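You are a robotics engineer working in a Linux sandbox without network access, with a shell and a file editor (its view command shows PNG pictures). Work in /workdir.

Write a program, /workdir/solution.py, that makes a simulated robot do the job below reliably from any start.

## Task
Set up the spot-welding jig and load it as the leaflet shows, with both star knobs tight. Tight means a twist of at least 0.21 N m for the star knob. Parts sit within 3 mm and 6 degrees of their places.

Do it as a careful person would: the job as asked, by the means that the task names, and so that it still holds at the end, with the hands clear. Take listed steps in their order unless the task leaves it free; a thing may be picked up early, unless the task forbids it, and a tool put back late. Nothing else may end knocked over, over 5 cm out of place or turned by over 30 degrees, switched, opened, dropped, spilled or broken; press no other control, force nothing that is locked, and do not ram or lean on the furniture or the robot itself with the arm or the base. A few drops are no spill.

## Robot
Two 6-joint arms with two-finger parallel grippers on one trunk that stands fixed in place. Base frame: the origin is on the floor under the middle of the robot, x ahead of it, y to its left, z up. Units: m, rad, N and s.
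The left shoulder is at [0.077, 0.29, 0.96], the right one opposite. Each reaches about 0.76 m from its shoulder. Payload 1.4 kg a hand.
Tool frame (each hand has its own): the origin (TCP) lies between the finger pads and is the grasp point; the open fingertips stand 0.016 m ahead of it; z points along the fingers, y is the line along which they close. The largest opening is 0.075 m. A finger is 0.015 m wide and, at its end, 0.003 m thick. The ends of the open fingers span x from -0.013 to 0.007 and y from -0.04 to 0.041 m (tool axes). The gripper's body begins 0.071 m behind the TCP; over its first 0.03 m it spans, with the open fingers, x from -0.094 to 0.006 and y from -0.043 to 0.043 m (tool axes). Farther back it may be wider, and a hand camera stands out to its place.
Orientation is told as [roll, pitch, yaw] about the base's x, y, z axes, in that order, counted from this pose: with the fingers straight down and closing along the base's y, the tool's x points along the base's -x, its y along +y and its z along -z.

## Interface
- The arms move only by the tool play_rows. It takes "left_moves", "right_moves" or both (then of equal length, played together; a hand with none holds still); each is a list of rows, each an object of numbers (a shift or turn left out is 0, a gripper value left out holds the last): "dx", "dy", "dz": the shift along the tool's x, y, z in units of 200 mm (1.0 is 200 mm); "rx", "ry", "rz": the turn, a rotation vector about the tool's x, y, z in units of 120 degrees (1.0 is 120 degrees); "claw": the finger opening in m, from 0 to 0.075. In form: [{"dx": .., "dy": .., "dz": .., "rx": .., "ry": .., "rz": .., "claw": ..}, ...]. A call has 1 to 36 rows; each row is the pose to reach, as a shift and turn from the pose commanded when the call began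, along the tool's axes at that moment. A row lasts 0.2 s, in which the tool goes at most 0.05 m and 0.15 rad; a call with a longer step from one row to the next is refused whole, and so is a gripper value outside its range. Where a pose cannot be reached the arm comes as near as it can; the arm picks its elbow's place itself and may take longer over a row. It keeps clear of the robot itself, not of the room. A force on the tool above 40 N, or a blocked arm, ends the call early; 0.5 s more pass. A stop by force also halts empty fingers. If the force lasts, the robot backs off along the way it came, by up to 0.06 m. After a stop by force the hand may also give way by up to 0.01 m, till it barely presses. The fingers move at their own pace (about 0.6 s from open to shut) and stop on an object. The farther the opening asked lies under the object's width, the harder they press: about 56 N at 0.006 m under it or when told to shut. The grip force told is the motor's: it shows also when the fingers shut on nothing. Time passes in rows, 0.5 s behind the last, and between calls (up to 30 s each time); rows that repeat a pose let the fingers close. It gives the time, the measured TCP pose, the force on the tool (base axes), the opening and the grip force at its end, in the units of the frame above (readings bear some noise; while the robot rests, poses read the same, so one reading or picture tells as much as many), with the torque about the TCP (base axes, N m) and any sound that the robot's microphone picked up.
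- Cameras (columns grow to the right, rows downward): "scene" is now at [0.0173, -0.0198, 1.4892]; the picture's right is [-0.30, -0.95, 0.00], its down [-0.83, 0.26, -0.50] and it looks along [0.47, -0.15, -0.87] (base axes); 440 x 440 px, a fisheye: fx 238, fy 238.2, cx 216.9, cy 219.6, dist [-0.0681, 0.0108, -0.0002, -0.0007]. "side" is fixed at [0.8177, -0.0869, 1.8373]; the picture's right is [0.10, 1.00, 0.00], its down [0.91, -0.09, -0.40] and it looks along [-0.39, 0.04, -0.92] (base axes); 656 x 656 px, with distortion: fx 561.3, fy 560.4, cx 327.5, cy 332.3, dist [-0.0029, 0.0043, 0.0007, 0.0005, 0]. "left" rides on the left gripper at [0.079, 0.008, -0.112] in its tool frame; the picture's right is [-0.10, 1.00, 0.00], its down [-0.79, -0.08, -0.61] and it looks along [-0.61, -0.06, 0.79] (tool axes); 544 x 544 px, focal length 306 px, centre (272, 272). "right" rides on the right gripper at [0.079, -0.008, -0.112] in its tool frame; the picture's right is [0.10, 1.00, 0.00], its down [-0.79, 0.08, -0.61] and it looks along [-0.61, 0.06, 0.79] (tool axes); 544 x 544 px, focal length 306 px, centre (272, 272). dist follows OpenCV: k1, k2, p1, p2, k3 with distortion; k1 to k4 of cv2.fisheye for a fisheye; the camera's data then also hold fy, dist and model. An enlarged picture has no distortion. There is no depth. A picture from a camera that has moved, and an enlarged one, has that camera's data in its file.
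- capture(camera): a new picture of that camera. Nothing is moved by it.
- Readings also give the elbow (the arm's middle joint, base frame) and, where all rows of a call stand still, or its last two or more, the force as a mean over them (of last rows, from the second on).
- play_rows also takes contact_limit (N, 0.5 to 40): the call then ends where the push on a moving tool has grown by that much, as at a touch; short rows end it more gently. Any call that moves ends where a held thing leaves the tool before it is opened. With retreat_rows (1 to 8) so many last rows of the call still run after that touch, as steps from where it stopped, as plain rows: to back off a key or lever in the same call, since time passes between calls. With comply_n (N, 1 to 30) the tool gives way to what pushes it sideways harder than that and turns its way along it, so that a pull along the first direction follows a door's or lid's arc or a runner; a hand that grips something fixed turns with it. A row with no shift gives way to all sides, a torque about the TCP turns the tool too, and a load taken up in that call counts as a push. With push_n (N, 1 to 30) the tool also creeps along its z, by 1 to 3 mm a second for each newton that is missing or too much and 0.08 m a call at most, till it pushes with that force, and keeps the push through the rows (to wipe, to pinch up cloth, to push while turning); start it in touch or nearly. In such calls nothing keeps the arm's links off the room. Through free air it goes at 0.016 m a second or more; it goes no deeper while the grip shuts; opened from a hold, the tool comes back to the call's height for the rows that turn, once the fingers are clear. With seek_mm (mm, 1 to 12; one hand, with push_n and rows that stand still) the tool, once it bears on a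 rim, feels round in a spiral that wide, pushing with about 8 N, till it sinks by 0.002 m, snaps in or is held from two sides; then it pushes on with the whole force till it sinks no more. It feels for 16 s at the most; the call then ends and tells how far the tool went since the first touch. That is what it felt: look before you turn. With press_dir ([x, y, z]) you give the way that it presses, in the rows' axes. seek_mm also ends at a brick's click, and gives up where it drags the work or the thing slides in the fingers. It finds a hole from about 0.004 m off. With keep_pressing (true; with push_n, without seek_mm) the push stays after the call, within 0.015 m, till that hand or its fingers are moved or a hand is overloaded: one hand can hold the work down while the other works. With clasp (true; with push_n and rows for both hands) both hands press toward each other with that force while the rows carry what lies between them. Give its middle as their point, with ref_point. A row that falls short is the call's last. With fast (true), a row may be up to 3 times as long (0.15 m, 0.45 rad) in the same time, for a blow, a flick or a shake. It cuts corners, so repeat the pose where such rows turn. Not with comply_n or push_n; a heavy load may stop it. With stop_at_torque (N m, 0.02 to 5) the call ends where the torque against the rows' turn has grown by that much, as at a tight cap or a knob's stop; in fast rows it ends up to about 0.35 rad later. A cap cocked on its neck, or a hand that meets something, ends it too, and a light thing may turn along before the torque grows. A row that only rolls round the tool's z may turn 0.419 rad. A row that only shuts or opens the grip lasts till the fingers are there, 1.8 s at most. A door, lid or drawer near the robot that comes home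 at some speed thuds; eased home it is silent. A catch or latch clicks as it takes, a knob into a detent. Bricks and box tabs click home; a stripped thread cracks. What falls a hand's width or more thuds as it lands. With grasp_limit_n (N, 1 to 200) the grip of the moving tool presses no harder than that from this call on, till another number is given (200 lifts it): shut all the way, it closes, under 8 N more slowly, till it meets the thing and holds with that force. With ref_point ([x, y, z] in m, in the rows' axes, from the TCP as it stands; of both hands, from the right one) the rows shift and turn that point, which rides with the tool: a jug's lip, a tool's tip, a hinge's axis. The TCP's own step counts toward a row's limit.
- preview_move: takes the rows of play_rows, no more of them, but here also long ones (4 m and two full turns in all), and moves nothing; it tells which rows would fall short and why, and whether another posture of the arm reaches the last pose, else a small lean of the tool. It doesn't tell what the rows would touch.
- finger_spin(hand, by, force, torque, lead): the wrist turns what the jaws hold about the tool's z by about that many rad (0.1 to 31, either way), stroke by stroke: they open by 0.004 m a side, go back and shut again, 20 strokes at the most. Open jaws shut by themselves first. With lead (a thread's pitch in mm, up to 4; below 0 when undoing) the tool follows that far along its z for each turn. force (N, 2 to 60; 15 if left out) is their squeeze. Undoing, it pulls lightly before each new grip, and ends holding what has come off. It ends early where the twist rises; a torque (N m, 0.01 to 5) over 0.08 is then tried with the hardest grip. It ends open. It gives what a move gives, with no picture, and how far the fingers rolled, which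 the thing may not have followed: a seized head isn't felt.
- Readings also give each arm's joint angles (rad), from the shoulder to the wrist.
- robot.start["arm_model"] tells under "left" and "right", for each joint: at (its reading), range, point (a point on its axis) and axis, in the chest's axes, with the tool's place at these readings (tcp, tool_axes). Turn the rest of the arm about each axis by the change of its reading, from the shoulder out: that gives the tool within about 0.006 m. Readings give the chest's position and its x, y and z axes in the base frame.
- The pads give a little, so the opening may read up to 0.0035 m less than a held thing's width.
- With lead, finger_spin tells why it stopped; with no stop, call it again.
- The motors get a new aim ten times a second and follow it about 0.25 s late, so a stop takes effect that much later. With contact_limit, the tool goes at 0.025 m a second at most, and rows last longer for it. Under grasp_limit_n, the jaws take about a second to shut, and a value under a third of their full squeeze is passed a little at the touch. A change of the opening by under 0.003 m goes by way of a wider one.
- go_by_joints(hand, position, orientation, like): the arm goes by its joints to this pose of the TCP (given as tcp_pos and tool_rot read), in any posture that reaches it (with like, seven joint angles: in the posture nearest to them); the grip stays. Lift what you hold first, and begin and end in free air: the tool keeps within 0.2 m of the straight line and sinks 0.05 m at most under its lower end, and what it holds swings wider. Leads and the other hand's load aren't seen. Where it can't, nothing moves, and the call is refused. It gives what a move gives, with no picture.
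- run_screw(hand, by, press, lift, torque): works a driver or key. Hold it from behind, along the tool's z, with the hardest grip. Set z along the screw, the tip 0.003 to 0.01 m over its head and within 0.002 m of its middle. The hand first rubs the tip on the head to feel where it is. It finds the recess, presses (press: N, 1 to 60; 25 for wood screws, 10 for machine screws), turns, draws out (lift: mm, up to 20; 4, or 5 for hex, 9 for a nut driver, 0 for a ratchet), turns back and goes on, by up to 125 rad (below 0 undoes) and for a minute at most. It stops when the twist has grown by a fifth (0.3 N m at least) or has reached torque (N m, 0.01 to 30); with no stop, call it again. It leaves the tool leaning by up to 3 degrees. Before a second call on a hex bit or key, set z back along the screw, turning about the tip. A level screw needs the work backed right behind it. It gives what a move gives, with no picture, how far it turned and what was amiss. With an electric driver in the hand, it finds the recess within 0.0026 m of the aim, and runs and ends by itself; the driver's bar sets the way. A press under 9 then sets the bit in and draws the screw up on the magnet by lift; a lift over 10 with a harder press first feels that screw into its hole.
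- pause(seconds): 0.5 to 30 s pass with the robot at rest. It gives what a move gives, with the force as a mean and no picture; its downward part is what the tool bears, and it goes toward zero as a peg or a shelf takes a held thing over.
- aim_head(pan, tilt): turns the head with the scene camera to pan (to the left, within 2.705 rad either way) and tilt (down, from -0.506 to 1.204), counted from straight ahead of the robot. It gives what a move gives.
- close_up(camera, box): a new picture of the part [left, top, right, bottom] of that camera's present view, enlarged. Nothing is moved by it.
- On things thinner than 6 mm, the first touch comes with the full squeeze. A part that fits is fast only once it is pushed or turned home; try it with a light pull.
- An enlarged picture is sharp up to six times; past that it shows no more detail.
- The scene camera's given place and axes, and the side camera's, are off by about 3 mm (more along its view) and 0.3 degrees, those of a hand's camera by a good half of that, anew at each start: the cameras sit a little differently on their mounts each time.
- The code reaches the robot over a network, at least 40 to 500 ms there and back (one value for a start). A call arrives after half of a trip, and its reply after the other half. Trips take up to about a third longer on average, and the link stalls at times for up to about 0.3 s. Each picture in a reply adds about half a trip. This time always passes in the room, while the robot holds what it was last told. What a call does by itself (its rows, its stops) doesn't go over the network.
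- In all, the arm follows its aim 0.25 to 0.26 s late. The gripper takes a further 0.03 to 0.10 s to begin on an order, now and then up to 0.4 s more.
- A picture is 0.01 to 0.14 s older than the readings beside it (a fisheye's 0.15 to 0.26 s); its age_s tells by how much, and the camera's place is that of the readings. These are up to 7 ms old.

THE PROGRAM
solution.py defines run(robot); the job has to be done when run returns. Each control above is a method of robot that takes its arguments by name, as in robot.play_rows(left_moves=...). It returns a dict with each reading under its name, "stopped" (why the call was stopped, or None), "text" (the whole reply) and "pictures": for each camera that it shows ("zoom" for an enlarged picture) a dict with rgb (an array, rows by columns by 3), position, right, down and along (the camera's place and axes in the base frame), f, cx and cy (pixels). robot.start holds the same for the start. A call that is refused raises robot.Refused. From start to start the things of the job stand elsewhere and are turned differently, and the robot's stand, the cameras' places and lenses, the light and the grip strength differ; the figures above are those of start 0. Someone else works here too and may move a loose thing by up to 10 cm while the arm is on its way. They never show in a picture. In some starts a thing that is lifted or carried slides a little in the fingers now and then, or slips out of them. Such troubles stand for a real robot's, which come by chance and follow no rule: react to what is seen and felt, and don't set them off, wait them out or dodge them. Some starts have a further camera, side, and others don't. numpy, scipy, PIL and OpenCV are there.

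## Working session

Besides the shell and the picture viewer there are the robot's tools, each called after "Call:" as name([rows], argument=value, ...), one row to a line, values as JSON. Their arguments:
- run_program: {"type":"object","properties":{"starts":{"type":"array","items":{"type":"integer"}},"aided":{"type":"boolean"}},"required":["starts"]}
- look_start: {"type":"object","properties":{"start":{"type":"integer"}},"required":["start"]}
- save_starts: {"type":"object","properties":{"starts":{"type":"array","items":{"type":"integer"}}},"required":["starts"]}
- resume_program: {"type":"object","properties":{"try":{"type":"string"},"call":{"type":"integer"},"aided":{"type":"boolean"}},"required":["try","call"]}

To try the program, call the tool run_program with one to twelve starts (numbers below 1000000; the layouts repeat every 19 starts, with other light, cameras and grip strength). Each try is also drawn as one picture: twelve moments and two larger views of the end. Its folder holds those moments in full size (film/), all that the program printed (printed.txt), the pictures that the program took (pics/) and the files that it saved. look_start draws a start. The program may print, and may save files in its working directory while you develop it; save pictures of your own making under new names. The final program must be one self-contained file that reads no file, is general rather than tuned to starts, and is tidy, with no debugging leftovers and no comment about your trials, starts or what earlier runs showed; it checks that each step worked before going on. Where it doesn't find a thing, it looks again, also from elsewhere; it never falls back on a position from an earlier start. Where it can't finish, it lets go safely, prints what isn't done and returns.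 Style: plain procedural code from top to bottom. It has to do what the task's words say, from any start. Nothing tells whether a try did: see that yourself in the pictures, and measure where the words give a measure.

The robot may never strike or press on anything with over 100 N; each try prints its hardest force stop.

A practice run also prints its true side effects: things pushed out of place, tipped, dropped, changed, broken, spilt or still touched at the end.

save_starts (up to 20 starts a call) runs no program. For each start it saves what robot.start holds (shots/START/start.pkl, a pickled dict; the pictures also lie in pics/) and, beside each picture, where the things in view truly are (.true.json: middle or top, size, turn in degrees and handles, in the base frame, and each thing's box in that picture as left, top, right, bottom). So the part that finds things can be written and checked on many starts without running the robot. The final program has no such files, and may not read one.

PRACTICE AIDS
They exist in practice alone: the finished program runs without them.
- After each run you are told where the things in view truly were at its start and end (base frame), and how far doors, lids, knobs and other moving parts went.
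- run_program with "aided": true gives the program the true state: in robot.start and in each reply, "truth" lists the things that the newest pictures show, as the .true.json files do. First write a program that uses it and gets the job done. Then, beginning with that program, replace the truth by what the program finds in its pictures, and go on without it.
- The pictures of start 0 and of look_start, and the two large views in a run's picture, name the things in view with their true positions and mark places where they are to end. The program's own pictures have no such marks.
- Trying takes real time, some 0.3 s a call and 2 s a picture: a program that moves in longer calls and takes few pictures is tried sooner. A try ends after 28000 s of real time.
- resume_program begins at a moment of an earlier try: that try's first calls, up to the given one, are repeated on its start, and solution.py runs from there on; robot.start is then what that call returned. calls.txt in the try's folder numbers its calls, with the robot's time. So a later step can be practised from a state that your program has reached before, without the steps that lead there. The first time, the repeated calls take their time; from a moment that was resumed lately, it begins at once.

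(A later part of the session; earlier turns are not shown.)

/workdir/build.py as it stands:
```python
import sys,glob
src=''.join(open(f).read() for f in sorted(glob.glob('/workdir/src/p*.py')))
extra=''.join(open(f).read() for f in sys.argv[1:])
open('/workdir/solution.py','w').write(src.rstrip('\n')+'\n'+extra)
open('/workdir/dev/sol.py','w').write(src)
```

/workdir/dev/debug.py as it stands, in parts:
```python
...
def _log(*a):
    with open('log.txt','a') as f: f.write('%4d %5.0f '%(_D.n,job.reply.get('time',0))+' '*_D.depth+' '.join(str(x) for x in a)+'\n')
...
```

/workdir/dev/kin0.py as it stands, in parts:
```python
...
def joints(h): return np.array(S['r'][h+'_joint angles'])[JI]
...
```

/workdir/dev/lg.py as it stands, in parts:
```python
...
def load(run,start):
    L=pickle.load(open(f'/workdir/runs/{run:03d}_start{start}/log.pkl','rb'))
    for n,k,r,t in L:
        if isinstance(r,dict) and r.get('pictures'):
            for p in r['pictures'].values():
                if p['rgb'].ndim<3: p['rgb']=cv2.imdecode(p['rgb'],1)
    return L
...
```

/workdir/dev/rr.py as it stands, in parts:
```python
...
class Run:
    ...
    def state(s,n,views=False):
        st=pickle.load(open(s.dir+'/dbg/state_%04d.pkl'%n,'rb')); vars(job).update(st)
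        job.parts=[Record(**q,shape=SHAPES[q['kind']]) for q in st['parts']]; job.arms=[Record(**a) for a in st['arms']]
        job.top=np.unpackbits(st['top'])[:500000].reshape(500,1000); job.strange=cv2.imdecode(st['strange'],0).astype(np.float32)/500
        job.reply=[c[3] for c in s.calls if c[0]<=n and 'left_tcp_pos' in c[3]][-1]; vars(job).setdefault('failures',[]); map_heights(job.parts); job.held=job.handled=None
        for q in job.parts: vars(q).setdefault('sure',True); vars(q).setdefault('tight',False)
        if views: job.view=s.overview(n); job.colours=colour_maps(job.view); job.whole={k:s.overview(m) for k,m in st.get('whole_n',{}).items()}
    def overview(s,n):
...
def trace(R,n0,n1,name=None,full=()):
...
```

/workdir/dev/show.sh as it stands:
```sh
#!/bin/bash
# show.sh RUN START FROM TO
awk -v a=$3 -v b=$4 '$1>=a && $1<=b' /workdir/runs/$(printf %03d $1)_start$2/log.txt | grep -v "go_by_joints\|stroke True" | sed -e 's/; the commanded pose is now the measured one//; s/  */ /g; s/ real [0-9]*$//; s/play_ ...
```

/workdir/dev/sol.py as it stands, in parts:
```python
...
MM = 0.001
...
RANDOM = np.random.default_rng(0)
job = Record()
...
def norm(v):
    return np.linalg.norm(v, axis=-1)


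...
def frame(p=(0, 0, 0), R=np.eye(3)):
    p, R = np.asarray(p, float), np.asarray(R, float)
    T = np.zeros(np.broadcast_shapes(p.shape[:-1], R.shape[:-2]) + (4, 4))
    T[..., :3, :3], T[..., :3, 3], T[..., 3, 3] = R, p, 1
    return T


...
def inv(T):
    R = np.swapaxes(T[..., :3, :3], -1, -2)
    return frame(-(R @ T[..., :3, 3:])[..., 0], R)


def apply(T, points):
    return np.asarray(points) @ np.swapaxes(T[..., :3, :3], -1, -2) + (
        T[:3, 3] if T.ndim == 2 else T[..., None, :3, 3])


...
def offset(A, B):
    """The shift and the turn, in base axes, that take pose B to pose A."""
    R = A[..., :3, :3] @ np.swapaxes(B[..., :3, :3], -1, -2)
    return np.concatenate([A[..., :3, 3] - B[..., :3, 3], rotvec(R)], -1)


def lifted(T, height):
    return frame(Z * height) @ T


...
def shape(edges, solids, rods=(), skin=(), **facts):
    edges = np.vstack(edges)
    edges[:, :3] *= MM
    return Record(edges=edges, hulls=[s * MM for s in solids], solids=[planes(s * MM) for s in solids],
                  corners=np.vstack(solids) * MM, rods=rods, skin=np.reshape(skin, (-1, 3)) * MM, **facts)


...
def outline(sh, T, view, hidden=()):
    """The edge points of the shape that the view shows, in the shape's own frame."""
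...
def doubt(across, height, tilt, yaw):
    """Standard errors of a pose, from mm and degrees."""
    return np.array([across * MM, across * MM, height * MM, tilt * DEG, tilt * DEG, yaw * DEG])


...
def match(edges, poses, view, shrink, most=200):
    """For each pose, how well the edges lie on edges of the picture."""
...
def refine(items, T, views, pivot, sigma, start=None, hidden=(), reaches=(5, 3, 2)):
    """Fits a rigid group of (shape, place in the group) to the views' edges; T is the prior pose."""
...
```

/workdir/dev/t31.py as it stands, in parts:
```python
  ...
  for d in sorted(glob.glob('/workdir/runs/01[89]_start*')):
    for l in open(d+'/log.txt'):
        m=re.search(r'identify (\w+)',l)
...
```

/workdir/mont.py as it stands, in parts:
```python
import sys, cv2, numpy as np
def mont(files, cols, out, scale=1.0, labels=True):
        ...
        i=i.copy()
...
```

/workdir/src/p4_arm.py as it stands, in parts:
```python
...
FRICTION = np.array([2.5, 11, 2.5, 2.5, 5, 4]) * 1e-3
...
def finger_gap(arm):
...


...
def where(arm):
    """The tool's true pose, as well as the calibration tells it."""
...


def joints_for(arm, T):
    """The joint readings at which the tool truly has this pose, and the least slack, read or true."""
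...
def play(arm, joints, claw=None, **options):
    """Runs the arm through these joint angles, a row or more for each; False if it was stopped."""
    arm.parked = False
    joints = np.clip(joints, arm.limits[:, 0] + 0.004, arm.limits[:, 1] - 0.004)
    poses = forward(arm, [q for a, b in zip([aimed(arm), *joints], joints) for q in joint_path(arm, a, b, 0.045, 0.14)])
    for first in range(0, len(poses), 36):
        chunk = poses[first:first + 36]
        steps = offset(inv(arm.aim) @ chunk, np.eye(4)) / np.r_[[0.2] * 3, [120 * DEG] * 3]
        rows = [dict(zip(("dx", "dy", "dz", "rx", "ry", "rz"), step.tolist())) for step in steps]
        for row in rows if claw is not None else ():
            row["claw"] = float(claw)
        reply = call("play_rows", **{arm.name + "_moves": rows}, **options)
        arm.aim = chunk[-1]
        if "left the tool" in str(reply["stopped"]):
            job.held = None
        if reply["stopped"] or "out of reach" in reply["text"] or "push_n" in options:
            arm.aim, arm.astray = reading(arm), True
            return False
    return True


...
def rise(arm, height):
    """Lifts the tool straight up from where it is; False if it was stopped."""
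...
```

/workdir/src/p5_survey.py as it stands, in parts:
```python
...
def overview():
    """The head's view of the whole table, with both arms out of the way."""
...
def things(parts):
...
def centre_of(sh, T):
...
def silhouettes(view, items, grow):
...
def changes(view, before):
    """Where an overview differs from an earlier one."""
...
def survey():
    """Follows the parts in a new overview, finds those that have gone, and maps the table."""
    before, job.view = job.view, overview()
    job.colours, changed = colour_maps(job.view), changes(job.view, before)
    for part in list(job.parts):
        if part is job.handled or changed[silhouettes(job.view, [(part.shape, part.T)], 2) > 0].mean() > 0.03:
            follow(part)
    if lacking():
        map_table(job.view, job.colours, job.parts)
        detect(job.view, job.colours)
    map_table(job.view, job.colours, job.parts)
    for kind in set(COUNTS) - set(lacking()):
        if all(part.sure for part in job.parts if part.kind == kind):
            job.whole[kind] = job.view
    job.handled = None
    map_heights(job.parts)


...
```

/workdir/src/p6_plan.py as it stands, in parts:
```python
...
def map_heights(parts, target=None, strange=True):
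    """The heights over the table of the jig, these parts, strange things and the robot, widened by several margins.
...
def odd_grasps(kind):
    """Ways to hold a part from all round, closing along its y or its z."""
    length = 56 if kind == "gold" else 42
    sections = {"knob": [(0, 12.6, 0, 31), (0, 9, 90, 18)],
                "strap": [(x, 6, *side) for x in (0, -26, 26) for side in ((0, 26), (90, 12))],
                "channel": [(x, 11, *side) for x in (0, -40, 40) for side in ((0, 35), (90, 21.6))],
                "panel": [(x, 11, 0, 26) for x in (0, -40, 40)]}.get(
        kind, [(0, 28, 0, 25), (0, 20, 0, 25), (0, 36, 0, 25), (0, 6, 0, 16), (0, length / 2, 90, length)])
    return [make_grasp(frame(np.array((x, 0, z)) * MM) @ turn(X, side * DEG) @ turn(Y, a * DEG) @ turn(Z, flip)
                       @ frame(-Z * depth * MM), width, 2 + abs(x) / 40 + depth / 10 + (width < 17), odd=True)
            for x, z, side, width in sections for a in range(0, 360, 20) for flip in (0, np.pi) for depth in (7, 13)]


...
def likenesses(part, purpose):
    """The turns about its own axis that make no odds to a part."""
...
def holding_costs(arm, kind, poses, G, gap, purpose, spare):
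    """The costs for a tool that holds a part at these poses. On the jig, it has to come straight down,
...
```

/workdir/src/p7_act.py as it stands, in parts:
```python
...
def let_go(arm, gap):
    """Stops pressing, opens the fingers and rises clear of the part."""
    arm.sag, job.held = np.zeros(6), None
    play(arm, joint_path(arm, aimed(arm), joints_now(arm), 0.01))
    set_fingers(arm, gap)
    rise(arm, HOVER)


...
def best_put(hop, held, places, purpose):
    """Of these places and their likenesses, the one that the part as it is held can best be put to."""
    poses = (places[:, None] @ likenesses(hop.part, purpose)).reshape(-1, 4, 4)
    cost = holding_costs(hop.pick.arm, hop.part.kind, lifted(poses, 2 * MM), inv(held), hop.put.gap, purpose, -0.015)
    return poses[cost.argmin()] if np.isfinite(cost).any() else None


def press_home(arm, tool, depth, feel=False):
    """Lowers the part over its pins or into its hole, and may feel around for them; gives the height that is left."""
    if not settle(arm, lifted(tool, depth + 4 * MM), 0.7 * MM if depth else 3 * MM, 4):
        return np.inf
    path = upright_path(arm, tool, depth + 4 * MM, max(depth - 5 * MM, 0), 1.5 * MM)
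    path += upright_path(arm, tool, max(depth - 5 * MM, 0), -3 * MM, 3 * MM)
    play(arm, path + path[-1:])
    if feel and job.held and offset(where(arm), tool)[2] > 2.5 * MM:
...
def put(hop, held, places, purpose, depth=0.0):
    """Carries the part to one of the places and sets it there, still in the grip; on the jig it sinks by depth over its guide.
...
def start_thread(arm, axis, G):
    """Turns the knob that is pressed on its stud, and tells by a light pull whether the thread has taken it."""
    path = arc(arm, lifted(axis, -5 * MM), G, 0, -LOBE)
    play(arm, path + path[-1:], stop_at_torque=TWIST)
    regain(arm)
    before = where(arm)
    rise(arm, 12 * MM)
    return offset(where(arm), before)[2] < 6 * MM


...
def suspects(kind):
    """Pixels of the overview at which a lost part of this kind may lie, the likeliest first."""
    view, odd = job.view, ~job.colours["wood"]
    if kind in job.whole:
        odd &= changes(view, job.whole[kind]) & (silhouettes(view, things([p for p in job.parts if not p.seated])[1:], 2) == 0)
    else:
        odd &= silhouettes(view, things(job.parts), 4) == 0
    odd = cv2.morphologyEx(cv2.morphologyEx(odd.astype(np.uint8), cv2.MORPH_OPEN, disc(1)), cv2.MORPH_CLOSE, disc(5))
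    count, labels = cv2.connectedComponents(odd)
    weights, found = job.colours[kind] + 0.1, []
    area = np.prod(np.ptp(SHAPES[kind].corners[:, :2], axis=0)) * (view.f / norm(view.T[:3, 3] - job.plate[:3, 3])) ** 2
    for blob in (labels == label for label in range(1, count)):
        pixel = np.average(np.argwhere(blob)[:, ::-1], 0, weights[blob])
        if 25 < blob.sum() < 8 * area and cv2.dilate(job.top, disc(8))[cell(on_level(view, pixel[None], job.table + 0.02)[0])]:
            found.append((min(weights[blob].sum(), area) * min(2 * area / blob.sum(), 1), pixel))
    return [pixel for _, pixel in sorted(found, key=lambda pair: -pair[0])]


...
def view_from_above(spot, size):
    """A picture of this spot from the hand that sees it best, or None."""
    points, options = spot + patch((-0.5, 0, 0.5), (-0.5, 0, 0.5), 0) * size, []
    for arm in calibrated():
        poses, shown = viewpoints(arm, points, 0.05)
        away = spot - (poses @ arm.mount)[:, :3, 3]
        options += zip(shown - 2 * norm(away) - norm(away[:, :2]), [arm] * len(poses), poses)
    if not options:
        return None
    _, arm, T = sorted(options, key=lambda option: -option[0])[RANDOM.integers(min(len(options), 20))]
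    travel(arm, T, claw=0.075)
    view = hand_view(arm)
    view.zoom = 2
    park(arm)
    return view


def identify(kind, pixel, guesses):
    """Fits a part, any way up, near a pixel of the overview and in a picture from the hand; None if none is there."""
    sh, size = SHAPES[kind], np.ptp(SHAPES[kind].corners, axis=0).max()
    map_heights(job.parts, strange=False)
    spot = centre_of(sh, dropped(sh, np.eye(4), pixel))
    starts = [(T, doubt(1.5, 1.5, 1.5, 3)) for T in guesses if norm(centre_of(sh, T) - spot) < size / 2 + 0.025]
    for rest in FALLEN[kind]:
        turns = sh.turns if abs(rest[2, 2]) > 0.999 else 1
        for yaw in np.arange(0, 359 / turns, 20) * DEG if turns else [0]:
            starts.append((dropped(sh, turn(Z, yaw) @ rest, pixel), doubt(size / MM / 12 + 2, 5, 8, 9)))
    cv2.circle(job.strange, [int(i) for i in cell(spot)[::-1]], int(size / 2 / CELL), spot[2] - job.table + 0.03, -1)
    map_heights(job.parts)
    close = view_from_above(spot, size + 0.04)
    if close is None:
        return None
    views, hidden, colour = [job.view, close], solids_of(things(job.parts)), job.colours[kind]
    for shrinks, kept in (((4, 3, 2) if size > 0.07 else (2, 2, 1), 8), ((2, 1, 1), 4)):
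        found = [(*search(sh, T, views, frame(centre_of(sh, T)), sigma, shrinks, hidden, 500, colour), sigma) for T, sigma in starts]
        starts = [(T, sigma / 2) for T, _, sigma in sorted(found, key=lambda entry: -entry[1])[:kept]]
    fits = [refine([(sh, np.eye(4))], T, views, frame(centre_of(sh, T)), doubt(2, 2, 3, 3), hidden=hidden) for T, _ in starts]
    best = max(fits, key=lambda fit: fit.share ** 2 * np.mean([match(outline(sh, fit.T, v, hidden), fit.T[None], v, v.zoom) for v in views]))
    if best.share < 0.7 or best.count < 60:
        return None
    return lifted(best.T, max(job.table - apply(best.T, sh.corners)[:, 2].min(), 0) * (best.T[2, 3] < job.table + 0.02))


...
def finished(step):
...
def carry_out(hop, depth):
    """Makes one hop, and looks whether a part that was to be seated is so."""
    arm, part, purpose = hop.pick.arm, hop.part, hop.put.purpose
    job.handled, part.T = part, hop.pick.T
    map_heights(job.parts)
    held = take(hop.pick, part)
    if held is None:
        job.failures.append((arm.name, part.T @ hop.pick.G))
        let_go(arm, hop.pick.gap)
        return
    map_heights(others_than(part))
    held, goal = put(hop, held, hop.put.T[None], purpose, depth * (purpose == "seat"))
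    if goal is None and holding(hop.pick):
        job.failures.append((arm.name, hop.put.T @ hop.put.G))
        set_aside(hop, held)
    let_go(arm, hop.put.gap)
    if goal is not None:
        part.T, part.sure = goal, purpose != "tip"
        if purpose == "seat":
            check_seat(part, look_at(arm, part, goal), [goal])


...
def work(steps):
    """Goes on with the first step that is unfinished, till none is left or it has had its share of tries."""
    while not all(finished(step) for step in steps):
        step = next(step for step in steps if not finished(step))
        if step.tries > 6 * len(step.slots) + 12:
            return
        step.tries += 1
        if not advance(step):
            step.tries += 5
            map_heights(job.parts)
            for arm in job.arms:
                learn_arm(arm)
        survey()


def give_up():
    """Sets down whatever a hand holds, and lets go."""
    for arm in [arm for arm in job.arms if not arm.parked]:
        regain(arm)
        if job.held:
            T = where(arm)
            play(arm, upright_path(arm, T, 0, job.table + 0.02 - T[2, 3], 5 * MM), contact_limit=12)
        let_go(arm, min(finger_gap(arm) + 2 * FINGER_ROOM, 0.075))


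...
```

```bash
cd /workdir; python3 - <<'EOF'
def sub(path, old, new, count=1):
    s=open(path).read()
    assert s.count(old)==count, (path, old, s.count(old))
    open(path,'w').write(s.replace(old,new))
p='src/p4_arm.py'
sub(p,'''    T = where(arm)
    arm.lead = FRICTION * np.sign(joints_for(arm, lifted''','''    T, arm.sag = where(arm), np.zeros(6)
    arm.lead = FRICTION * np.sign(joints_for(arm, lifted''')
p='src/p5_survey.py'
sub(p,'''            job.whole[kind] = job.view
''','''            job.whole[kind] = job.view
    job.view.spots = np.array([part.T[:3, 3] for part in job.parts]).reshape(-1, 3)
''')
p='src/p6_plan.py'
sub(p,'''{"knob": [(0, 12.6, 0, 31), (0, 9, 90, 18)],''','''{"knob": [(0, 12.6, 0, 31), (0, 9, 0, 31), (0, 9, 90, 18)],''')
p='src/p7_act.py'
sub(p,'''    before = where(arm)
    rise(arm, 12 * MM)
    return offset(where(arm), before)[2] < 6 * MM
''','''    rise(arm, 16 * MM)
    return offset(where(arm), axis @ G)[2] < 6 * MM
''')
sub(p,'''    arm.sag, job.held = np.zeros(6), None
''','''    job.held = None
''')
sub(p,'''    """Of these places and their likenesses, the one that the part as it is held can best be put to."""
    poses = (places[:, None] @ likenesses(hop.part, purpose)).reshape(-1, 4, 4)
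    cost = holding_costs(hop.pick.arm, hop.part.kind, lifted(poses, 2 * MM), inv(held), hop.put.gap, purpose, -0.015)
    return poses[cost.argmin()] if np.isfinite(cost).any() else None
''','''    """Of these places and their likenesses, the one that the part as it is held can best be put to.

    Failing that, a part that has swung in the fingers is set on the table as it hangs.
    """
    poses = (places[:, None] @ likenesses(hop.part, purpose)).reshape(-1, 4, 4)
    swung = poses @ hop.pick.grasp.G @ held
    sunk = job.table - apply(swung, hop.part.shape.corners)[..., 2].min(-1)
    for options in [poses] + [frame(np.outer(sunk.clip(0), Z)) @ swung] * (purpose != "seat"):
        cost = holding_costs(hop.pick.arm, hop.part.kind, lifted(options, 2 * MM), inv(held), hop.put.gap, purpose, -0.015)
        if np.isfinite(cost).any():
            return options[cost.argmin()]
    return None
''')
sub(p,'''        part.T, part.sure = goal, purpose != "tip"
''','''        part.T, part.sure = goal, purpose != "tip" and abs(goal[2, 2] - hop.put.T[2, 2]) < 1e-3
''')
sub(p,'''        odd &= changes(view, job.whole[kind]) & (silhouettes(view, things([p for p in job.parts if not p.seated])[1:], 2) == 0)
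''','''        moved = [part for part in job.parts if not part.seated and norm(job.whole[kind].spots - part.T[:3, 3]).min() > 5 * MM]
        odd &= changes(view, job.whole[kind]) & (silhouettes(view, things(moved)[1:], 2) == 0)
''')
sub(p,'''        options += zip(shown - 2 * norm(away) - norm(away[:, :2]), [arm] * len(poses), poses)
    if not options:
        return None
    _, arm, T = sorted(options, key=lambda option: -option[0])[RANDOM.integers(min(len(options), 20))]
''','''        merits = shown - 2 * norm(away) - 3 * norm(away[:, :2]) + RANDOM.normal(0, 0.03, len(poses))
        options += zip(merits, [arm] * len(poses), poses)
    if not options:
        return None
    _, arm, T = max(options, key=lambda option: option[0])
''')
sub(p,'''    starts = [(T, doubt(1.5, 1.5, 1.5, 3)) for T in guesses if norm(centre_of(sh, T) - spot) < size / 2 + 0.025]
''','''    guesses, starts = [T for T in guesses if norm(centre_of(sh, T) - spot) < size / 2 + 0.025], []
''')
sub(p,'''    fits = [refine([(sh, np.eye(4))], T, views, frame(centre_of(sh, T)), doubt(2, 2, 3, 3), hidden=hidden) for T, _ in starts]
    best = max(fits, key=lambda fit: fit.share ** 2 * np.mean([match(outline(sh, fit.T, v, hidden), fit.T[None], v, v.zoom) for v in views]))
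''','''    fits = [refine([(sh, np.eye(4))], T, views, frame(centre_of(sh, T)), doubt(2, 2, 3, 3), hidden=hidden)
            for T in guesses + [T for T, _ in starts]]
    best = max(fits, key=lambda fit: fit.share ** 2 * sum(match(outline(sh, fit.T, view, hidden), fit.T[None], view, view.zoom)[0]
                                                          for view in views))
''')
sub(p,'''            step.tries += 5
            map_heights(job.parts)
''','''            step.tries, step.searches = step.tries + 3, 0
            for part in job.parts:
                part.sure = part.sure and (part.seated or part.kind != step.kind)
            map_heights(job.parts)
''')
p='dev/rr.py'
sub(p,'''job.whole={k:s.overview(m) for k,m in st.get('whole_n',{}).items()}''','''job.whole={k:s.overview(m) for k,m in st.get('whole_n',{}).items()}; [setattr(v,'spots',np.array([q['T'][:3,3] for q in pickle.load(open(s.dir+'/dbg/state_%04d.pkl'%st['whole_n'][k],'rb'))['parts']])) for k,v in job.whole.items()]''')
EOF
cat > dev/inject.py <<'EOF'

# dev only: drops parts on the way, and goes on with later steps when one is given up
_R=np.random.default_rng(int(_tm.time()*1000)%2**32); _dropped=set(); _play=play; _travel=travel
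DROP={'gold':.3,'copper':.5,'black':.5,'panel':.7,'channel':.7,'strap':.6,'knob':.8}
def travel(arm,T,load=(),claw=None):
    global play
    part=job.held
    if part is None or id(part) in _dropped or getattr(part,'fresh',None) is False or not len(load): return _travel(arm,T,load,claw)
    _dropped.add(id(part)); _keep.append(part)
    if _R.random()>DROP[part.kind] or _count.get(part.kind,0)>=2: return _travel(arm,T,load,claw)
    _count[part.kind]=_count.get(part.kind,0)+1
    def cut(arm,joints,claw=None,**k):
        n=int(_R.integers(1,max(len(joints)-3,2))); _play(arm,joints[:n]); _log('NOTE DROP',part.kind,where(arm)[:3,3].round(3))
        _play(arm,joints[n:n+4],min(finger_gap(arm)+.02,.075)); job.held=None; return False
    play=cut
    try: return _travel(arm,T,load,claw)
    finally: play=_play
_keep=[]; _count={}
_work=work
def work(steps):
    for st in steps:
        _work([st]); _log('NOTE STEP',st.kind,finished(st))
        if not finished(st):
            if st.kind in('panel','strap'): return
            for q in job.parts:
                if q.kind==st.kind: q.sure=True
EOF
python3 build.py dev/debug.py; cd dev; cat > t32.py <<'EOF'
from rr import *
R=Run(19,54); R.state(159,True); print(suspects('copper'))
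EOF
python3 t32.py; OMP_NUM_THREADS=1 timeout 560 python3 t31.py
```

```text
[array([697.83, 230.24])]
18 19 411 knob -> knob [ 0.42 -0.22  0.8 ] up [-0.24  0.93 -0.27] seated False truth [0.461, -0.233, 0.794] cam 25 deg
18 19 418 knob -> channel [ 0.46 -0.15  0.79] up [0. 0. 1.] seated True truth [0.46, -0.15, 0.799] cam 24 deg
18 19 425 knob -> channel [ 0.46 -0.15  0.79] up [0. 0. 1.] seated True truth [0.46, -0.15, 0.799] cam 19 deg
18 19 432 knob -> channel [ 0.46 -0.15  0.79] up [0. 0. 1.] seated True truth [0.46, -0.15, 0.799] cam 39 deg
18 20 292 channel -> channel [ 0.55 -0.13  0.75] up [-0.01 -0.    1.  ] seated False truth [0.55, -0.134, 0.751] cam 40 deg
18 23 489 knob -> knob [ 0.46 -0.1   0.82] up [-0.31  0.59  0.74] seated False truth [0.463, -0.091, 0.813] cam 31 deg
18 30 312 channel -> channel [0.46 0.05 0.8 ] up [0. 0. 1.] seated True truth [0.46, 0.051, 0.799] cam 45 deg
18 30 321 strap -> strap [ 0.57 -0.12  0.76] up [-0.23  0.17  0.96] seated False truth [0.569, -0.121, 0.756] cam 40 deg
18 30 377 strap -> strap [ 0.52 -0.27  0.75] up [-0.01  0.07  1.  ] seated False truth [0.517, -0.267, 0.746] cam 10 deg
18 31 181 copper -> copper [0.33 0.27 0.75] up [-0.24  0.97 -0.01] seated False truth [0.326, 0.281, 0.753] cam 6 deg
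18 31 509 knob -> knob [0.58 0.67 0.75] up [0.02 0.01 1.  ] seated False truth [0.576, 0.68, 0.749] cam 53 deg
18 33 244 copper -> copper [0.35 0.24 0.76] up [-0.23  0.97 -0.02] seated False truth [0.356, 0.243, 0.752] cam 23 deg
18 33 388 channel -> channel [ 0.66 -0.26  0.75] up [-0.01  0.05  1.  ] seated False truth [0.666, -0.265, 0.751] cam 54 deg
18 33 464 strap -> strap [ 0.36 -0.    0.75] up [-0.03  0.05  1.  ] seated False truth [0.363, -0.002, 0.746] cam 5 deg
18 36 347 strap -> strap [0.38 0.19 0.75] up [ 0.01 -0.    1.  ] seated False truth [0.39, 0.189, 0.746] cam 13 deg
18 36 527 knob -> knob [0.76 0.22 0.76] up [0.16 0.54 0.83] seated False truth [0.766, 0.212, 0.749] cam 62 deg
19 48 317 channel -> channel [ 0.49 -0.13  0.75] up [0.   0.02 1.  ] seated False truth [0.5, -0.131, 0.751] cam 65 deg
19 48 374 channel -> channel [0.45 0.25 0.79] up [0. 0. 1.] seated True truth [0.46, 0.25, 0.799] cam 17 deg
19 49 232 black -> black [0.33 0.15 0.75] up [-0.04  1.   -0.01] seated False truth [0.327, 0.158, 0.752] cam 13 deg
19 49 336 channel -> channel [0.46 0.05 0.79] up [0. 0. 1.] seated True truth [0.46, 0.05, 0.799] cam 53 deg
19 52 331 channel -> channel [ 0.67 -0.26  0.75] up [-0.01  0.04  1.  ] seated False truth [0.67, -0.265, 0.751] cam 62 deg
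19 52 562 knob -> knob [ 0.51 -0.02  0.81] up [0.34 0.6  0.72] seated False truth [0.506, -0.021, 0.813] cam 55 deg
19 52 590 knob -> knob [ 0.52 -0.02  0.82] up [0.39 0.84 0.37] seated False truth [0.515, -0.023, 0.816] cam 20 deg
19 52 613 knob -> knob [ 0.65 -0.02  0.75] up [ 0.03 -0.    1.  ] seated False truth [0.645, -0.023, 0.749] cam 61 deg
19 52 649 knob -> knob [ 0.65 -0.02  0.75] up [ 0.02  0.01 -1.  ] seated False truth [0.645, -0.024, 0.749] cam 48 deg
19 53 180 copper -> copper [ 0.57 -0.03  0.75] up [ 0.18  0.98 -0.09] seated False truth [0.575, -0.031, 0.753] cam 47 deg
19 53 210 copper -> copper [ 0.32 -0.2   0.75] up [-1.   -0.    0.04] seated False truth [0.324, -0.198, 0.753] cam 8 deg
19 53 258 black -> black [0.48 0.2  0.75] up [ 0.05  1.   -0.01] seated False truth [0.472, 0.2, 0.753] cam 37 deg
19 55 409 strap -> strap [ 0.48 -0.25  0.75] up [0. 0. 1.] seated False truth [0.474, -0.251, 0.746] cam 32 deg
19 55 598 knob -> knob [0.75 0.22 0.76] up [ 0.02 -0.01  1.  ] seated False truth [0.746, 0.218, 0.749] cam 54 deg
```

```bash
cd /workdir; dev/show.sh 19 53 0 262 | grep -E "HOP|lack \['|\?|None|STOP|identify|fingers 0|False" | cut -c1-140; cd dev; cat > t33.py <<'EOF'
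from rr import *
# when do things that are not in hand move, by the truth?
def moves(run,s):
    R=Run(run,s); last={}; known=[]
    for n,name,k,r,p in R.calls:
        tr=r.get('truth')
        if not tr: continue
        tcps=[np.array(r[a+'_tcp_pos']) for a in('left','right')] if 'left_tcp_pos' in r else []
        for t in tr:
            c=np.array(t['centre']); same=[q for q in known if q[0]==t['name']]
            if not same or min(norm(q[1]-c) for q in same)>.004:
                d=min([norm(x-c) for x in tcps] or [9])
                if n>12 and d>.06 and c[2]<.775: print(s,n,name,t['name'],c,'tcp dist %.2f'%d)
                known.append((t['name'],c))
for s in sys.argv[2:]: moves(int(sys.argv[1]),int(s))
EOF
python3 t33.py 19 53
```

```text
40 HOP gold right [ 0.3 -0.32 0.78] yaw0 p0 s0 -> right [ 0.41 -0.24 0.78] yaw-60 p0 s0 seat cost 0.3 w 25
44 fingers 0 -> 24.1 51.6
62 HOP gold right [ 0.58 -0.18 0.77] yaw0 p27 s0 -> right [ 0.41 -0.14 0.78] yaw-15 p27 s0 seat cost 1.7 w 25
68 fingers 0 -> 24.1 52.1
85 HOP gold right [0.46 0.18 0.77] yaw45 p40 s0 -> right [ 0.51 -0.24 0.78] yaw-15 p40 s0 seat cost 3.6 w 25
91 fingers 0 -> 23.9 52.1
110 HOP gold left [0.64 0.22 0.77] yaw-45 p40 s0 -> left [ 0.51 -0.14 0.78] yaw-45 p40 s0 seat cost 4.1 w 25
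116 fingers 0 -> 23.7 51.9
133 HOP copper right [ 0.3 -0.13 0.78] yaw60 p0 s0 -> right [ 0.46 -0.24 0.78] yaw-75 p0 s0 seat cost 0.3 w 25
138 fingers 0 -> 23.9 51.9
156 HOP copper left [0.59 0.06 0.77] yaw-45 p34 s0 -> left [ 0.46 -0.14 0.78] yaw-45 p34 s0 seat cost 3.2 w 25
159 look copper None share 0.33 n 131 slack 0.16
161 look copper None share 0.40 n 126 slack 0.18
163 look copper None share 0.34 n 132 slack 0.18
165 look copper None share 0.36 n 131 slack 0.18
169 RESULT False 
175 survey lack [] cop?0.78
180 NOTE identify copper [872. 145.] (array([ 0.57, -0.03, 0.75]), 'up', array([-0.12, 0.99, -0.09])) share 0.90 n 247
184 HOP copper right [ 0.57 -0.02 0.76] yaw-11 p28 s5 -> right [ 0.31 -0.19 0.76] yaw0 p5 s0 stage odd cost 18.0 w 42
190 fingers 0 -> 41.3 52.1
205 survey lack [] cop?0.89
210 NOTE identify copper [1023. 324.] (array([ 0.32, -0.2 , 0.75]), 'up', array([-1. , 0.01, 0.01])) share 0.80 n 251
214 HOP copper right [ 0.32 -0.21 0.76] yaw-91 p-29 s0 -> right [ 0.45 -0.14 0.78] yaw0 p60 s0 seat cost 6.6 w 25
218 fingers 0 -> 24.3 51.4
238 HOP black left [0.46 0.25 0.77] yaw-30 p27 s0 -> left [ 0.46 -0.09 0.78] yaw-75 p27 s0 seat cost 2.2 w 25
243 fingers 0 -> 23.8 52.0
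245 STOP in row 1 (left hand): the held thing left the tool
247 RESULT False 
253 survey lack [] bla?1.03
258 NOTE identify black [687. 209.] (array([0.48, 0.2 , 0.75]), 'up', array([-0.21, 0.98, -0.02])) share 0.98 n 233
262 HOP black left [0.58 0.23 0.77] yaw0 p27 s0 -> left [ 0.46 -0.09 0.78] yaw-75 p27 s0 seat cost 2.4 w 25
53 158 play_rows backing post [ 0.57 -0.03  0.75] tcp dist 0.10
53 244 play_rows rest post [0.47 0.2  0.75] tcp dist 0.08
```

```bash
cd /workdir/dev; cat > t28.py <<'EOF'
from rr import *
R=Run(19,53); trace(R,156,159,'backing',full=(157,158))
EOF
python3 t28.py | cut -c1-900; cd ..; grep -c "left the tool" runs/01[589]_start*/log.txt | tr '\n' ' ' | sed 's/runs\///g; s/\/log.txt//g'; grep -h -B3 "left the tool" runs/018_start*/log.txt | cut -c1-110
```

```text
    [  80  524 1008] [  80  527 1025] [  81  529 1043] [  81  529 1061] [  82  528 1078] [  82  526 1096] [  82  522 1113] [  82  522 1113] [ 101  538 1110] [ 120  540 1094] [ 139  542 1078] [ 161  551 1084] [ 183  555 1086] [ 204  556 1086] [ 225  555 1087] [ 246  552 1086] [ 264  545 1082] [ 285  541 1077] [ 307  535 1073] [ 328  529 1068] [ 352  523 1063] [ 376  516 1059] [ 400  507 1054] [ 420  495 1049] [ 439  481 1045] [ 456  466 1040] [ 472  450 1035] [ 508  439 1018] [ 529  422 1000] [549 403 983] [566 383 966] [582 361 949] [596 339 932] [608 315 914] [620 291 897] [629 266 880]
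157 36 aim [629. 266. 880.] miss [-1.33  1.67  3.5   0.2   0.21  0.48] F [-9.8, 0.6, -1.5] slack 0.05 gap 38.0 [([0.46, -0.25, 0.765], -10.0), ([0.594, 0.046, 0.761], -111.0)] 
    [635 241 862] [638 216 857] [641 191 851] [642 165 846] [642 140 841] [640 115 835] [625  94 830] [609  74 824] [592  56 819] [592  56 819] [592  56 819] [592  56 819] [592  56 819]
158 13 aim [592.  56. 819.] miss [ 0.58  1.35 -5.97  0.32  0.8   0.48] F [5.0, -3.2, 1.0] slack 0.17 gap 38.0 [([0.46, -0.25, 0.765], -10.0), ([0.575, -0.031, 0.753], 167.0)] 
015_start22:0 015_start24:0 015_start25:0 015_start26:0 015_start27:0 015_start29:0 018_start19:0 018_start20:0 018_start23:0 018_start30:0 018_start31:0 018_start33:0 018_start36:0 018_start37:0 019_start38:0 019_start42:0 019_start48:1 019_start49:0 019_start52:0 019_start53:1 019_start54:1 019_start55:1 
```

```bash
cd /workdir; python3 build.py dev/debug.py dev/inject.py; cp -r src old/src_020; python3 -c "import ast;ast.parse(open('solution.py').read())"
```

```text
(no output)
```

Call:
run_program(starts=[39,40,41,44,46,47,51,57], aided=true)

```text
start 39: the program ran to its end; ended at 1930 s after 791 calls; force stops 0; side effects: none; picture: runs/020_start39/film.png
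truly, at the start (base frame, m): locating post middle [0.389, 0.551, 0.768], turned 159.0 degrees; locating post middle [0.606, 0.186, 0.768], turned -63.0 degrees; locating post middle [0.43, 0.634, 0.768], turned -83.0 degrees; locating post middle [0.689, 0.44, 0.768], turned 109.0 degrees; rest post middle [0.518, 0.392, 0.761], turned 62.0 degrees; rest post middle [0.297, 0.211, 0.761], turned 168.0 degrees; backing post middle [0.287, 0.565, 0.761], turned -13.0 degrees; backing post middle [0.331, 0.397, 0.761], turned -86.0 degrees; ribbed panel middle [0.387, -0.246, 0.75], turned 92.0 degrees; steel channel middle [0.652, 0.009, 0.751], turned 2.0 degrees; clamp strap middle [0.31, 0.314, 0.746], turned -24.0 degrees; steel channel middle [0.532, -0.142, 0.751], turned 23.0 degrees; clamp strap middle [0.318, 0.106, 0.746], turned 113.0 degrees; star knob middle [0.546, 0.583, 0.749], turned 17.0 degrees; star knob middle [0.285, 0.461, 0.749], turned 115.0 degrees; blue post holder middle [0.44, 0.475, 0.749], turned -90.0 degrees
truly, at the end (base frame, m): locating post middle [0.41, 0.25, 0.772], turned 126.0 degrees; locating post middle [0.51, 0.25, 0.772], turned -33.0 degrees; locating post middle [0.41, 0.15, 0.772], turned -78.0 degrees; locating post middle [0.51, 0.15, 0.772], turned 124.0 degrees; rest post middle [0.46, 0.1, 0.765], turned 18.0 degrees; rest post middle [0.46, 0.3, 0.765], turned -57.0 degrees; backing post middle [0.46, 0.15, 0.765], turned -58.0 degrees; ribbed panel middle [0.461, 0.199, 0.796], turned 90.0 degrees; steel channel middle [0.46, 0.149, 0.798], turned 90.0 degrees; clamp strap middle [0.46, 0.067, 0.794], turned -90.0 degrees; steel channel middle [0.459, 0.25, 0.798], turned 90.0 degrees; clamp strap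 middle [0.46, 0.333, 0.794], turned 90.0 degrees; star knob middle [0.46, 0.064, 0.808], turned -78.0 degrees; star knob middle [0.46, 0.336, 0.808], turned 39.0 degrees; blue post holder middle [0.44, 0.475, 0.749], turned -90.0 degrees
The jig is set up and loaded, and both knobs are tight.

start 40: the program ran to its end; ended at 2883 s after 1149 calls; force stops 0; side effects: jg strap1 on the floor; picture: runs/020_start40/film.png
truly, at the start (base frame, m): locating post middle [0.269, 0.36, 0.768], turned -90.0 degrees; locating post middle [0.382, 0.636, 0.768], turned -178.0 degrees; locating post middle [0.335, 0.383, 0.768], turned 10.0 degrees; locating post middle [0.645, 0.566, 0.768], turned 38.0 degrees; rest post middle [0.306, 0.202, 0.761], turned 44.0 degrees; rest post middle [0.621, 0.38, 0.761], turned 162.0 degrees; backing post middle [0.295, 0.544, 0.761], turned -14.0 degrees; backing post middle [0.289, 0.487, 0.761], turned 63.0 degrees; ribbed panel middle [0.377, -0.132, 0.75], turned -103.0 degrees; steel channel middle [0.615, 0.123, 0.751], turned -162.0 degrees; clamp strap middle [0.317, 0.288, 0.746], turned -82.0 degrees; steel channel middle [0.613, -0.108, 0.751], turned -139.0 degrees; clamp strap middle [0.294, 0.094, 0.746], turned 98.0 degrees; star knob middle [0.611, 0.489, 0.749], turned -55.0 degrees; star knob middle [0.511, 0.671, 0.749], turned -179.0 degrees; blue post holder middle [0.44, 0.475, 0.749], turned -90.0 degrees
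truly, at the end (base frame, m): locating post middle [0.51, 0.25, 0.772], turned -125.0 degrees; locating post middle [0.41, 0.15, 0.772], turned -73.0 degrees; locating post middle [0.41, 0.25, 0.772], turned -125.0 degrees; locating post middle [0.51, 0.15, 0.772], turned 4.0 degrees; rest post middle [0.46, 0.3, 0.765], turned 61.0 degrees; rest post middle [0.46, 0.1, 0.765], turned -147.0 degrees; backing post middle [0.46, 0.15, 0.765], turned 160.0 degrees; ribbed panel middle [0.461, 0.2, 0.796], turned -90.0 degrees; steel channel middle [0.46, 0.15, 0.798], turned -90.0 degrees; clamp strap middle [0.459, 0.067, 0.794], turned -89.0 degrees; steel channel middle [0.461, 0.25, 0.799], turned 90.0 degrees; clamp strap middle [0.13, 0.371, 0.006], turned -164.0 degrees; star knob middle [0.46, 0.064, 0.808], turned -80.0 degrees; star knob middle [0.513, 0.028, 0.775], turned 149.0 degrees; blue post holder middle [0.44, 0.475, 0.749], turned -90.0 degrees
Not done: knob

start 41: the program ran to its end; ended at 2799 s after 1106 calls; force stops 0; side effects: none; picture: runs/020_start41/film.png
truly, at the start (base frame, m): locating post middle [0.429, 0.409, 0.768], turned -23.0 degrees; locating post middle [0.292, 0.349, 0.768], turned 57.0 degrees; locating post middle [0.611, 0.288, 0.768], turned -102.0 degrees; locating post middle [0.59, 0.204, 0.768], turned 126.0 degrees; rest post middle [0.335, 0.188, 0.761], turned -155.0 degrees; rest post middle [0.368, 0.363, 0.761], turned 31.0 degrees; backing post middle [0.413, 0.191, 0.761], turned 33.0 degrees; backing post middle [0.405, 0.489, 0.761], turned -121.0 degrees; ribbed panel middle [0.359, -0.375, 0.75], turned 92.0 degrees; steel channel middle [0.472, -0.273, 0.751],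 turned 178.0 degrees; clamp strap middle [0.319, 0.016, 0.746], turned 98.0 degrees; steel channel middle [0.594, -0.324, 0.751], turned -41.0 degrees; clamp strap middle [0.314, -0.163, 0.746], turned -122.0 degrees; star knob middle [0.545, 0.454, 0.749], turned -154.0 degrees; star knob middle [0.478, 0.408, 0.749], turned 179.0 degrees; blue post holder middle [0.44, 0.275, 0.749], turned -90.0 degrees
truly, at the end (base frame, m): locating post middle [0.41, 0.05, 0.772], turned 97.0 degrees; locating post middle [0.51, -0.05, 0.772], turned -4.0 degrees; locating post middle [0.51, 0.05, 0.772], turned -131.0 degrees; locating post middle [0.41, -0.05, 0.772], turned 82.0 degrees; rest post middle [0.46, 0.1, 0.765], turned 146.0 degrees; rest post middle [0.484, 0.125, 0.771], turned -45.0 degrees; backing post middle [0.46, 0.05, 0.765], turned -33.0 degrees; backing post middle [0.46, -0.05, 0.765], turned 34.0 degrees; ribbed panel middle [0.461, 0.0, 0.796], turned 90.0 degrees; steel channel middle [0.46, -0.05, 0.798], turned 91.0 degrees; clamp strap middle [0.461, 0.133, 0.794], turned 90.0 degrees; steel channel middle [0.46, 0.051, 0.798], turned -90.0 degrees; clamp strap middle [0.46, -0.133, 0.794], turned -90.0 degrees; star knob middle [0.46, -0.136, 0.808], turned 101.0 degrees; star knob middle [0.46, 0.136, 0.808], turned 11.0 degrees
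Not done: gold, copper, black

start 44: the program ran to its end; ended at 3182 s after 1400 calls; force stops 0; side effects: none; picture: runs/020_start44/film.png
truly, at the start (base frame, m): locating post middle [0.403, 0.242, 0.768], turned 70.0 degrees; locating post middle [0.4, 0.562, 0.768], turned -78.0 degrees; locating post middle [0.366, 0.189, 0.768], turned -55.0 degrees; locating post middle [0.654, 0.576, 0.768], turned -94.0 degrees; rest post middle [0.655, 0.423, 0.761], turned 37.0 degrees; rest post middle [0.657, 0.3, 0.761], turned 17.0 degrees; backing post middle [0.339, 0.307, 0.761], turned 60.0 degrees; backing post middle [0.373, 0.608, 0.761], turned -179.0 degrees; ribbed panel middle [0.396, -0.187, 0.75], turned -89.0 degrees; steel channel middle [0.635, -0.119, 0.751], turned -116.0 degrees; clamp strap middle [0.366, 0.058, 0.746], turned 7.0 degrees; steel channel middle [0.562, -0.241, 0.751], turned 39.0 degrees; clamp strap middle [0.352, 0.125, 0.746], turned -15.0 degrees; star knob middle [0.593, 0.538, 0.749], turned 177.0 degrees; star knob middle [0.339, 0.469, 0.749], turned -126.0 degrees; blue post holder middle [0.49, 0.425, 0.749], turned -90.0 degrees
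truly, at the end (base frame, m): locating post middle [0.46, 0.1, 0.772], turned -95.0 degrees; locating post middle [0.56, 0.2, 0.772], turned -147.0 degrees; locating post middle [0.46, 0.2, 0.772], turned 155.0 degrees; locating post middle [0.724, 0.397, 0.753], turned -127.0 degrees; rest post middle [0.51, 0.25, 0.765], turned -30.0 degrees; rest post middle [0.51, 0.05, 0.765], turned -147.0 degrees; backing post middle [0.51, 0.2, 0.765], turned -12.0 degrees; backing post middle [0.51, 0.1, 0.765], turned -139.0 degrees; ribbed panel middle [0.51, 0.149, 0.796], turned -90.0 degrees; steel channel middle [0.619, 0.061, 0.778], turned -87.0 degrees; clamp strap middle [0.51, 0.017, 0.794], turned -90.0 degrees; steel channel middle [0.508, 0.119, 0.807], turned 90.0 degrees; clamp strap middle [0.511, 0.283, 0.794], turned 93.0 degrees; star knob middle [0.51, 0.286, 0.808], turned 145.0 degrees; star knob middle [0.461, 0.282, 0.767], turned 131.0 degrees
Not done: gold, channel, knob

start 46: the program ran to its end; ended at 1834 s after 809 calls; force stops 0; side effects: jg knob1 on the floor; picture: runs/020_start46/film.png
truly, at the start (base frame, m): locating post middle [0.346, 0.306, 0.768], turned -71.0 degrees; locating post middle [0.614, 0.115, 0.768], turned 125.0 degrees; locating post middle [0.566, 0.436, 0.768], turned -54.0 degrees; locating post middle [0.629, 0.316, 0.768], turned 134.0 degrees; rest post middle [0.578, 0.286, 0.761], turned -179.0 degrees; rest post middle [0.679, 0.429, 0.761], turned -114.0 degrees; backing post middle [0.331, 0.198, 0.761], turned -163.0 degrees; backing post middle [0.396, 0.503, 0.761], turned 23.0 degrees; ribbed panel middle [0.346, -0.239, 0.75], turned -81.0 degrees; steel channel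 middle [0.568, -0.158, 0.751], turned 76.0 degrees; clamp strap middle [0.31, 0.118, 0.746], turned 174.0 degrees; steel channel middle [0.512, -0.295, 0.751], turned 60.0 degrees; clamp strap middle [0.321, 0.032, 0.746], turned 88.0 degrees; star knob middle [0.279, 0.38, 0.749], turned -96.0 degrees; star knob middle [0.315, 0.476, 0.749], turned 71.0 degrees; blue post holder middle [0.44, 0.375, 0.749], turned -90.0 degrees
truly, at the end (base frame, m): locating post middle [0.41, 0.15, 0.772], turned -66.0 degrees; locating post middle [0.51, 0.15, 0.772], turned 110.0 degrees; locating post middle [0.41, 0.05, 0.772], turned -144.0 degrees; locating post middle [0.51, 0.05, 0.772], turned 87.0 degrees; rest post middle [0.46, 0.2, 0.765], turned -179.0 degrees; rest post middle [0.46, 0.0, 0.765], turned -144.0 degrees; backing post middle [0.46, 0.15, 0.765], turned -117.0 degrees; backing post middle [0.014, 0.218, 0.058], turned -21.0 degrees; ribbed panel middle [0.461, 0.1, 0.796], turned -90.0 degrees; steel channel middle [0.46, 0.15, 0.799], turned 89.0 degrees; clamp strap middle [0.46, -0.033, 0.794], turned -90.0 degrees; steel channel middle [0.46, 0.05, 0.799], turned 90.0 degrees; clamp strap middle [0.459, 0.233, 0.794], turned 89.0 degrees; star knob middle [0.46, 0.236, 0.816], turned -74.0 degrees; star knob middle [0.438, 2.985, 0.017], turned -35.0 degrees
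Not done: copper, knob

start 47: the program ran to its end; ended at 2977 s after 1261 calls; force stops 1, the hardest at 40 N; side effects: jg knob1 on the floor; picture: runs/020_start47/film.png
truly, at the start (base frame, m): locating post middle [0.3, 0.347, 0.768], turned -101.0 degrees; locating post middle [0.62, 0.131, 0.768], turned 54.0 degrees; locating post middle [0.655, 0.302, 0.768], turned 10.0 degrees; locating post middle [0.325, 0.583, 0.768], turned -150.0 degrees; rest post middle [0.563, 0.482, 0.761], turned -53.0 degrees; rest post middle [0.551, 0.539, 0.761], turned -64.0 degrees; backing post middle [0.265, 0.234, 0.761], turned 5.0 degrees; backing post middle [0.368, 0.509, 0.761], turned 3.0 degrees; ribbed panel middle [0.368, -0.31, 0.75], turned -103.0 degrees; steel channel middle [0.575, -0.077, 0.751], turned -27.0 degrees; clamp strap middle [0.334, 0.251, 0.746], turned -96.0 degrees; steel channel middle [0.599, -0.223, 0.751], turned 143.0 degrees; clamp strap middle [0.309, 0.061, 0.746], turned -67.0 degrees; star knob middle [0.612, 0.234, 0.749], turned 38.0 degrees; star knob middle [0.579, 0.302, 0.749], turned 4.0 degrees; blue post holder middle [0.44, 0.375, 0.749], turned -90.0 degrees
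truly, at the end (base frame, m): locating post middle [0.51, 0.05, 0.772], turned 79.0 degrees; locating post middle [0.41, 0.05, 0.772], turned 39.0 degrees; locating post middle [0.51, 0.15, 0.772], turned -19.0 degrees; locating post middle [0.41, 0.15, 0.772], turned 114.0 degrees; rest post middle [0.46, 0.2, 0.765], turned -99.0 degrees; rest post middle [0.46, 0.0, 0.765], turned 162.0 degrees; backing post middle [0.46, 0.05, 0.765], turned -56.0 degrees; ribbed panel middle [0.46, 0.1, 0.796], turned -90.0 degrees; steel channel middle [0.575, -0.027, 0.769], turned -175.0 degrees; clamp strap middle [0.46, -0.033, 0.794], turned -90.0 degrees; steel channel middle [0.459, 0.05, 0.799], turned 90.0 degrees; clamp strap middle [0.46, 0.233, 0.794], turned 90.0 degrees; star knob middle [0.311, -0.014, 0.749], turned -59.0 degrees; star knob middle [0.81, -0.139, 0.009], turned -89.0 degrees
Not done: channel, knob

start 51: the program ran to its end; ended at 3121 s after 1093 calls; force stops 0; side effects: none; picture: runs/020_start51/film.png
truly, at the start (base frame, m): locating post middle [0.317, 0.21, 0.768], turned -39.0 degrees; locating post middle [0.339, 0.653, 0.768], turned 22.0 degrees; locating post middle [0.315, 0.289, 0.768], turned -180.0 degrees; locating post middle [0.578, 0.599, 0.768], turned -72.0 degrees; rest post middle [0.283, 0.482, 0.761], turned 107.0 degrees; rest post middle [0.58, 0.472, 0.761], turned 116.0 degrees; backing post middle [0.519, 0.576, 0.761], turned -96.0 degrees; backing post middle [0.524, 0.393, 0.761], turned 69.0 degrees; ribbed panel middle [0.388, -0.245, 0.75], turned 110.0 degrees; steel channel middle [0.657, -0.002, 0.751], turned 82.0 degrees; clamp strap middle [0.326, 0.353, 0.746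], turned -24.0 degrees; steel channel middle [0.619, -0.177, 0.751], turned 166.0 degrees; clamp strap middle [0.303, 0.109, 0.746], turned -17.0 degrees; star knob middle [0.502, 0.704, 0.749], turned -126.0 degrees; star knob middle [0.284, 0.617, 0.749], turned 43.0 degrees; blue post holder middle [0.44, 0.475, 0.749], turned -90.0 degrees
truly, at the end (base frame, m): locating post middle [0.41, 0.25, 0.772], turned 51.0 degrees; locating post middle [0.51, 0.25, 0.772], turned -8.0 degrees; locating post middle [0.41, 0.15, 0.772], turned -88.0 degrees; locating post middle [0.51, 0.15, 0.772], turned -144.0 degrees; rest post middle [0.46, 0.3, 0.765], turned -116.0 degrees; rest post middle [0.46, 0.1, 0.765], turned 101.0 degrees; backing post middle [0.46, 0.15, 0.765], turned 22.0 degrees; backing post middle [0.46, 0.25, 0.765], turned -141.0 degrees; ribbed panel middle [0.46, 0.199, 0.796], turned 90.0 degrees; steel channel middle [0.46, 0.249, 0.798], turned 90.0 degrees; clamp strap middle [0.46, 0.067, 0.794], turned -90.0 degrees; steel channel middle [0.46, 0.15, 0.798], turned 90.0 degrees; clamp strap middle [0.46, 0.333, 0.794], turned 90.0 degrees; star knob middle [0.46, 0.336, 0.808], turned -110.0 degrees; star knob middle [0.46, 0.064, 0.808], turned 40.0 degrees; blue post holder middle [0.44, 0.475, 0.749], turned -90.0 degrees
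The jig is set up and loaded, and both knobs are tight.

start 57: the program ran to its end; ended at 2745 s after 1110 calls; force stops 0; side effects: none; picture: runs/020_start57/film.png
truly, at the start (base frame, m): locating post middle [0.542, 0.33, 0.768], turned 71.0 degrees; locating post middle [0.581, 0.031, 0.768], turned -114.0 degrees; locating post middle [0.649, 0.195, 0.768], turned 27.0 degrees; locating post middle [0.566, 0.112, 0.768], turned 5.0 degrees; rest post middle [0.33, -0.12, 0.761], turned -6.0 degrees; rest post middle [0.585, 0.269, 0.761], turned -2.0 degrees; backing post middle [0.654, 0.095, 0.761], turned -2.0 degrees; backing post middle [0.462, 0.296, 0.761], turned -140.0 degrees; ribbed panel middle [0.354, -0.441, 0.75], turned 106.0 degrees; steel channel middle [0.553, -0.334, 0.751], turned -60.0 degrees; clamp strap middle [0.593, -0.202, 0.746], turned -109.0 degrees; steel channel middle [0.488, -0.5, 0.751], turned -173.0 degrees; clamp strap middle [0.318, -0.246, 0.746], turned 58.0 degrees; star knob middle [0.273, 0.124, 0.749], turned 157.0 degrees; star knob middle [0.277, 0.236, 0.749], turned -179.0 degrees; blue post holder middle [0.44, 0.175, 0.749], turned -90.0 degrees
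truly, at the end (base frame, m): locating post middle [0.41, -0.05, 0.772], turned 26.0 degrees; locating post middle [0.51, -0.05, 0.772], turned -99.0 degrees; locating post middle [0.51, -0.15, 0.772], turned 12.0 degrees; locating post middle [0.41, -0.15, 0.772], turned 20.0 degrees; rest post middle [0.46, -0.2, 0.765], turned 20.0 degrees; rest post middle [0.46, 0.0, 0.765], turned -62.0 degrees; backing post middle [0.64, 0.016, 0.753], turned -11.0 degrees; backing post middle [0.46, -0.05, 0.765], turned 129.0 degrees; ribbed panel middle [0.46, -0.1, 0.796], turned 91.0 degrees; steel channel middle [0.46, -0.05, 0.798], turned -89.0 degrees; clamp strap middle [0.461, 0.033, 0.794], turned 93.0 degrees; steel channel middle [0.461, -0.15, 0.798], turned -90.0 degrees; clamp strap middle [0.46, -0.233, 0.794], turned -91.0 degrees; star knob middle [0.46, -0.236, 0.808], turned 129.0 degrees; star knob middle [0.46, 0.036, 0.808], turned -32.0 degrees
Not done: copper
```

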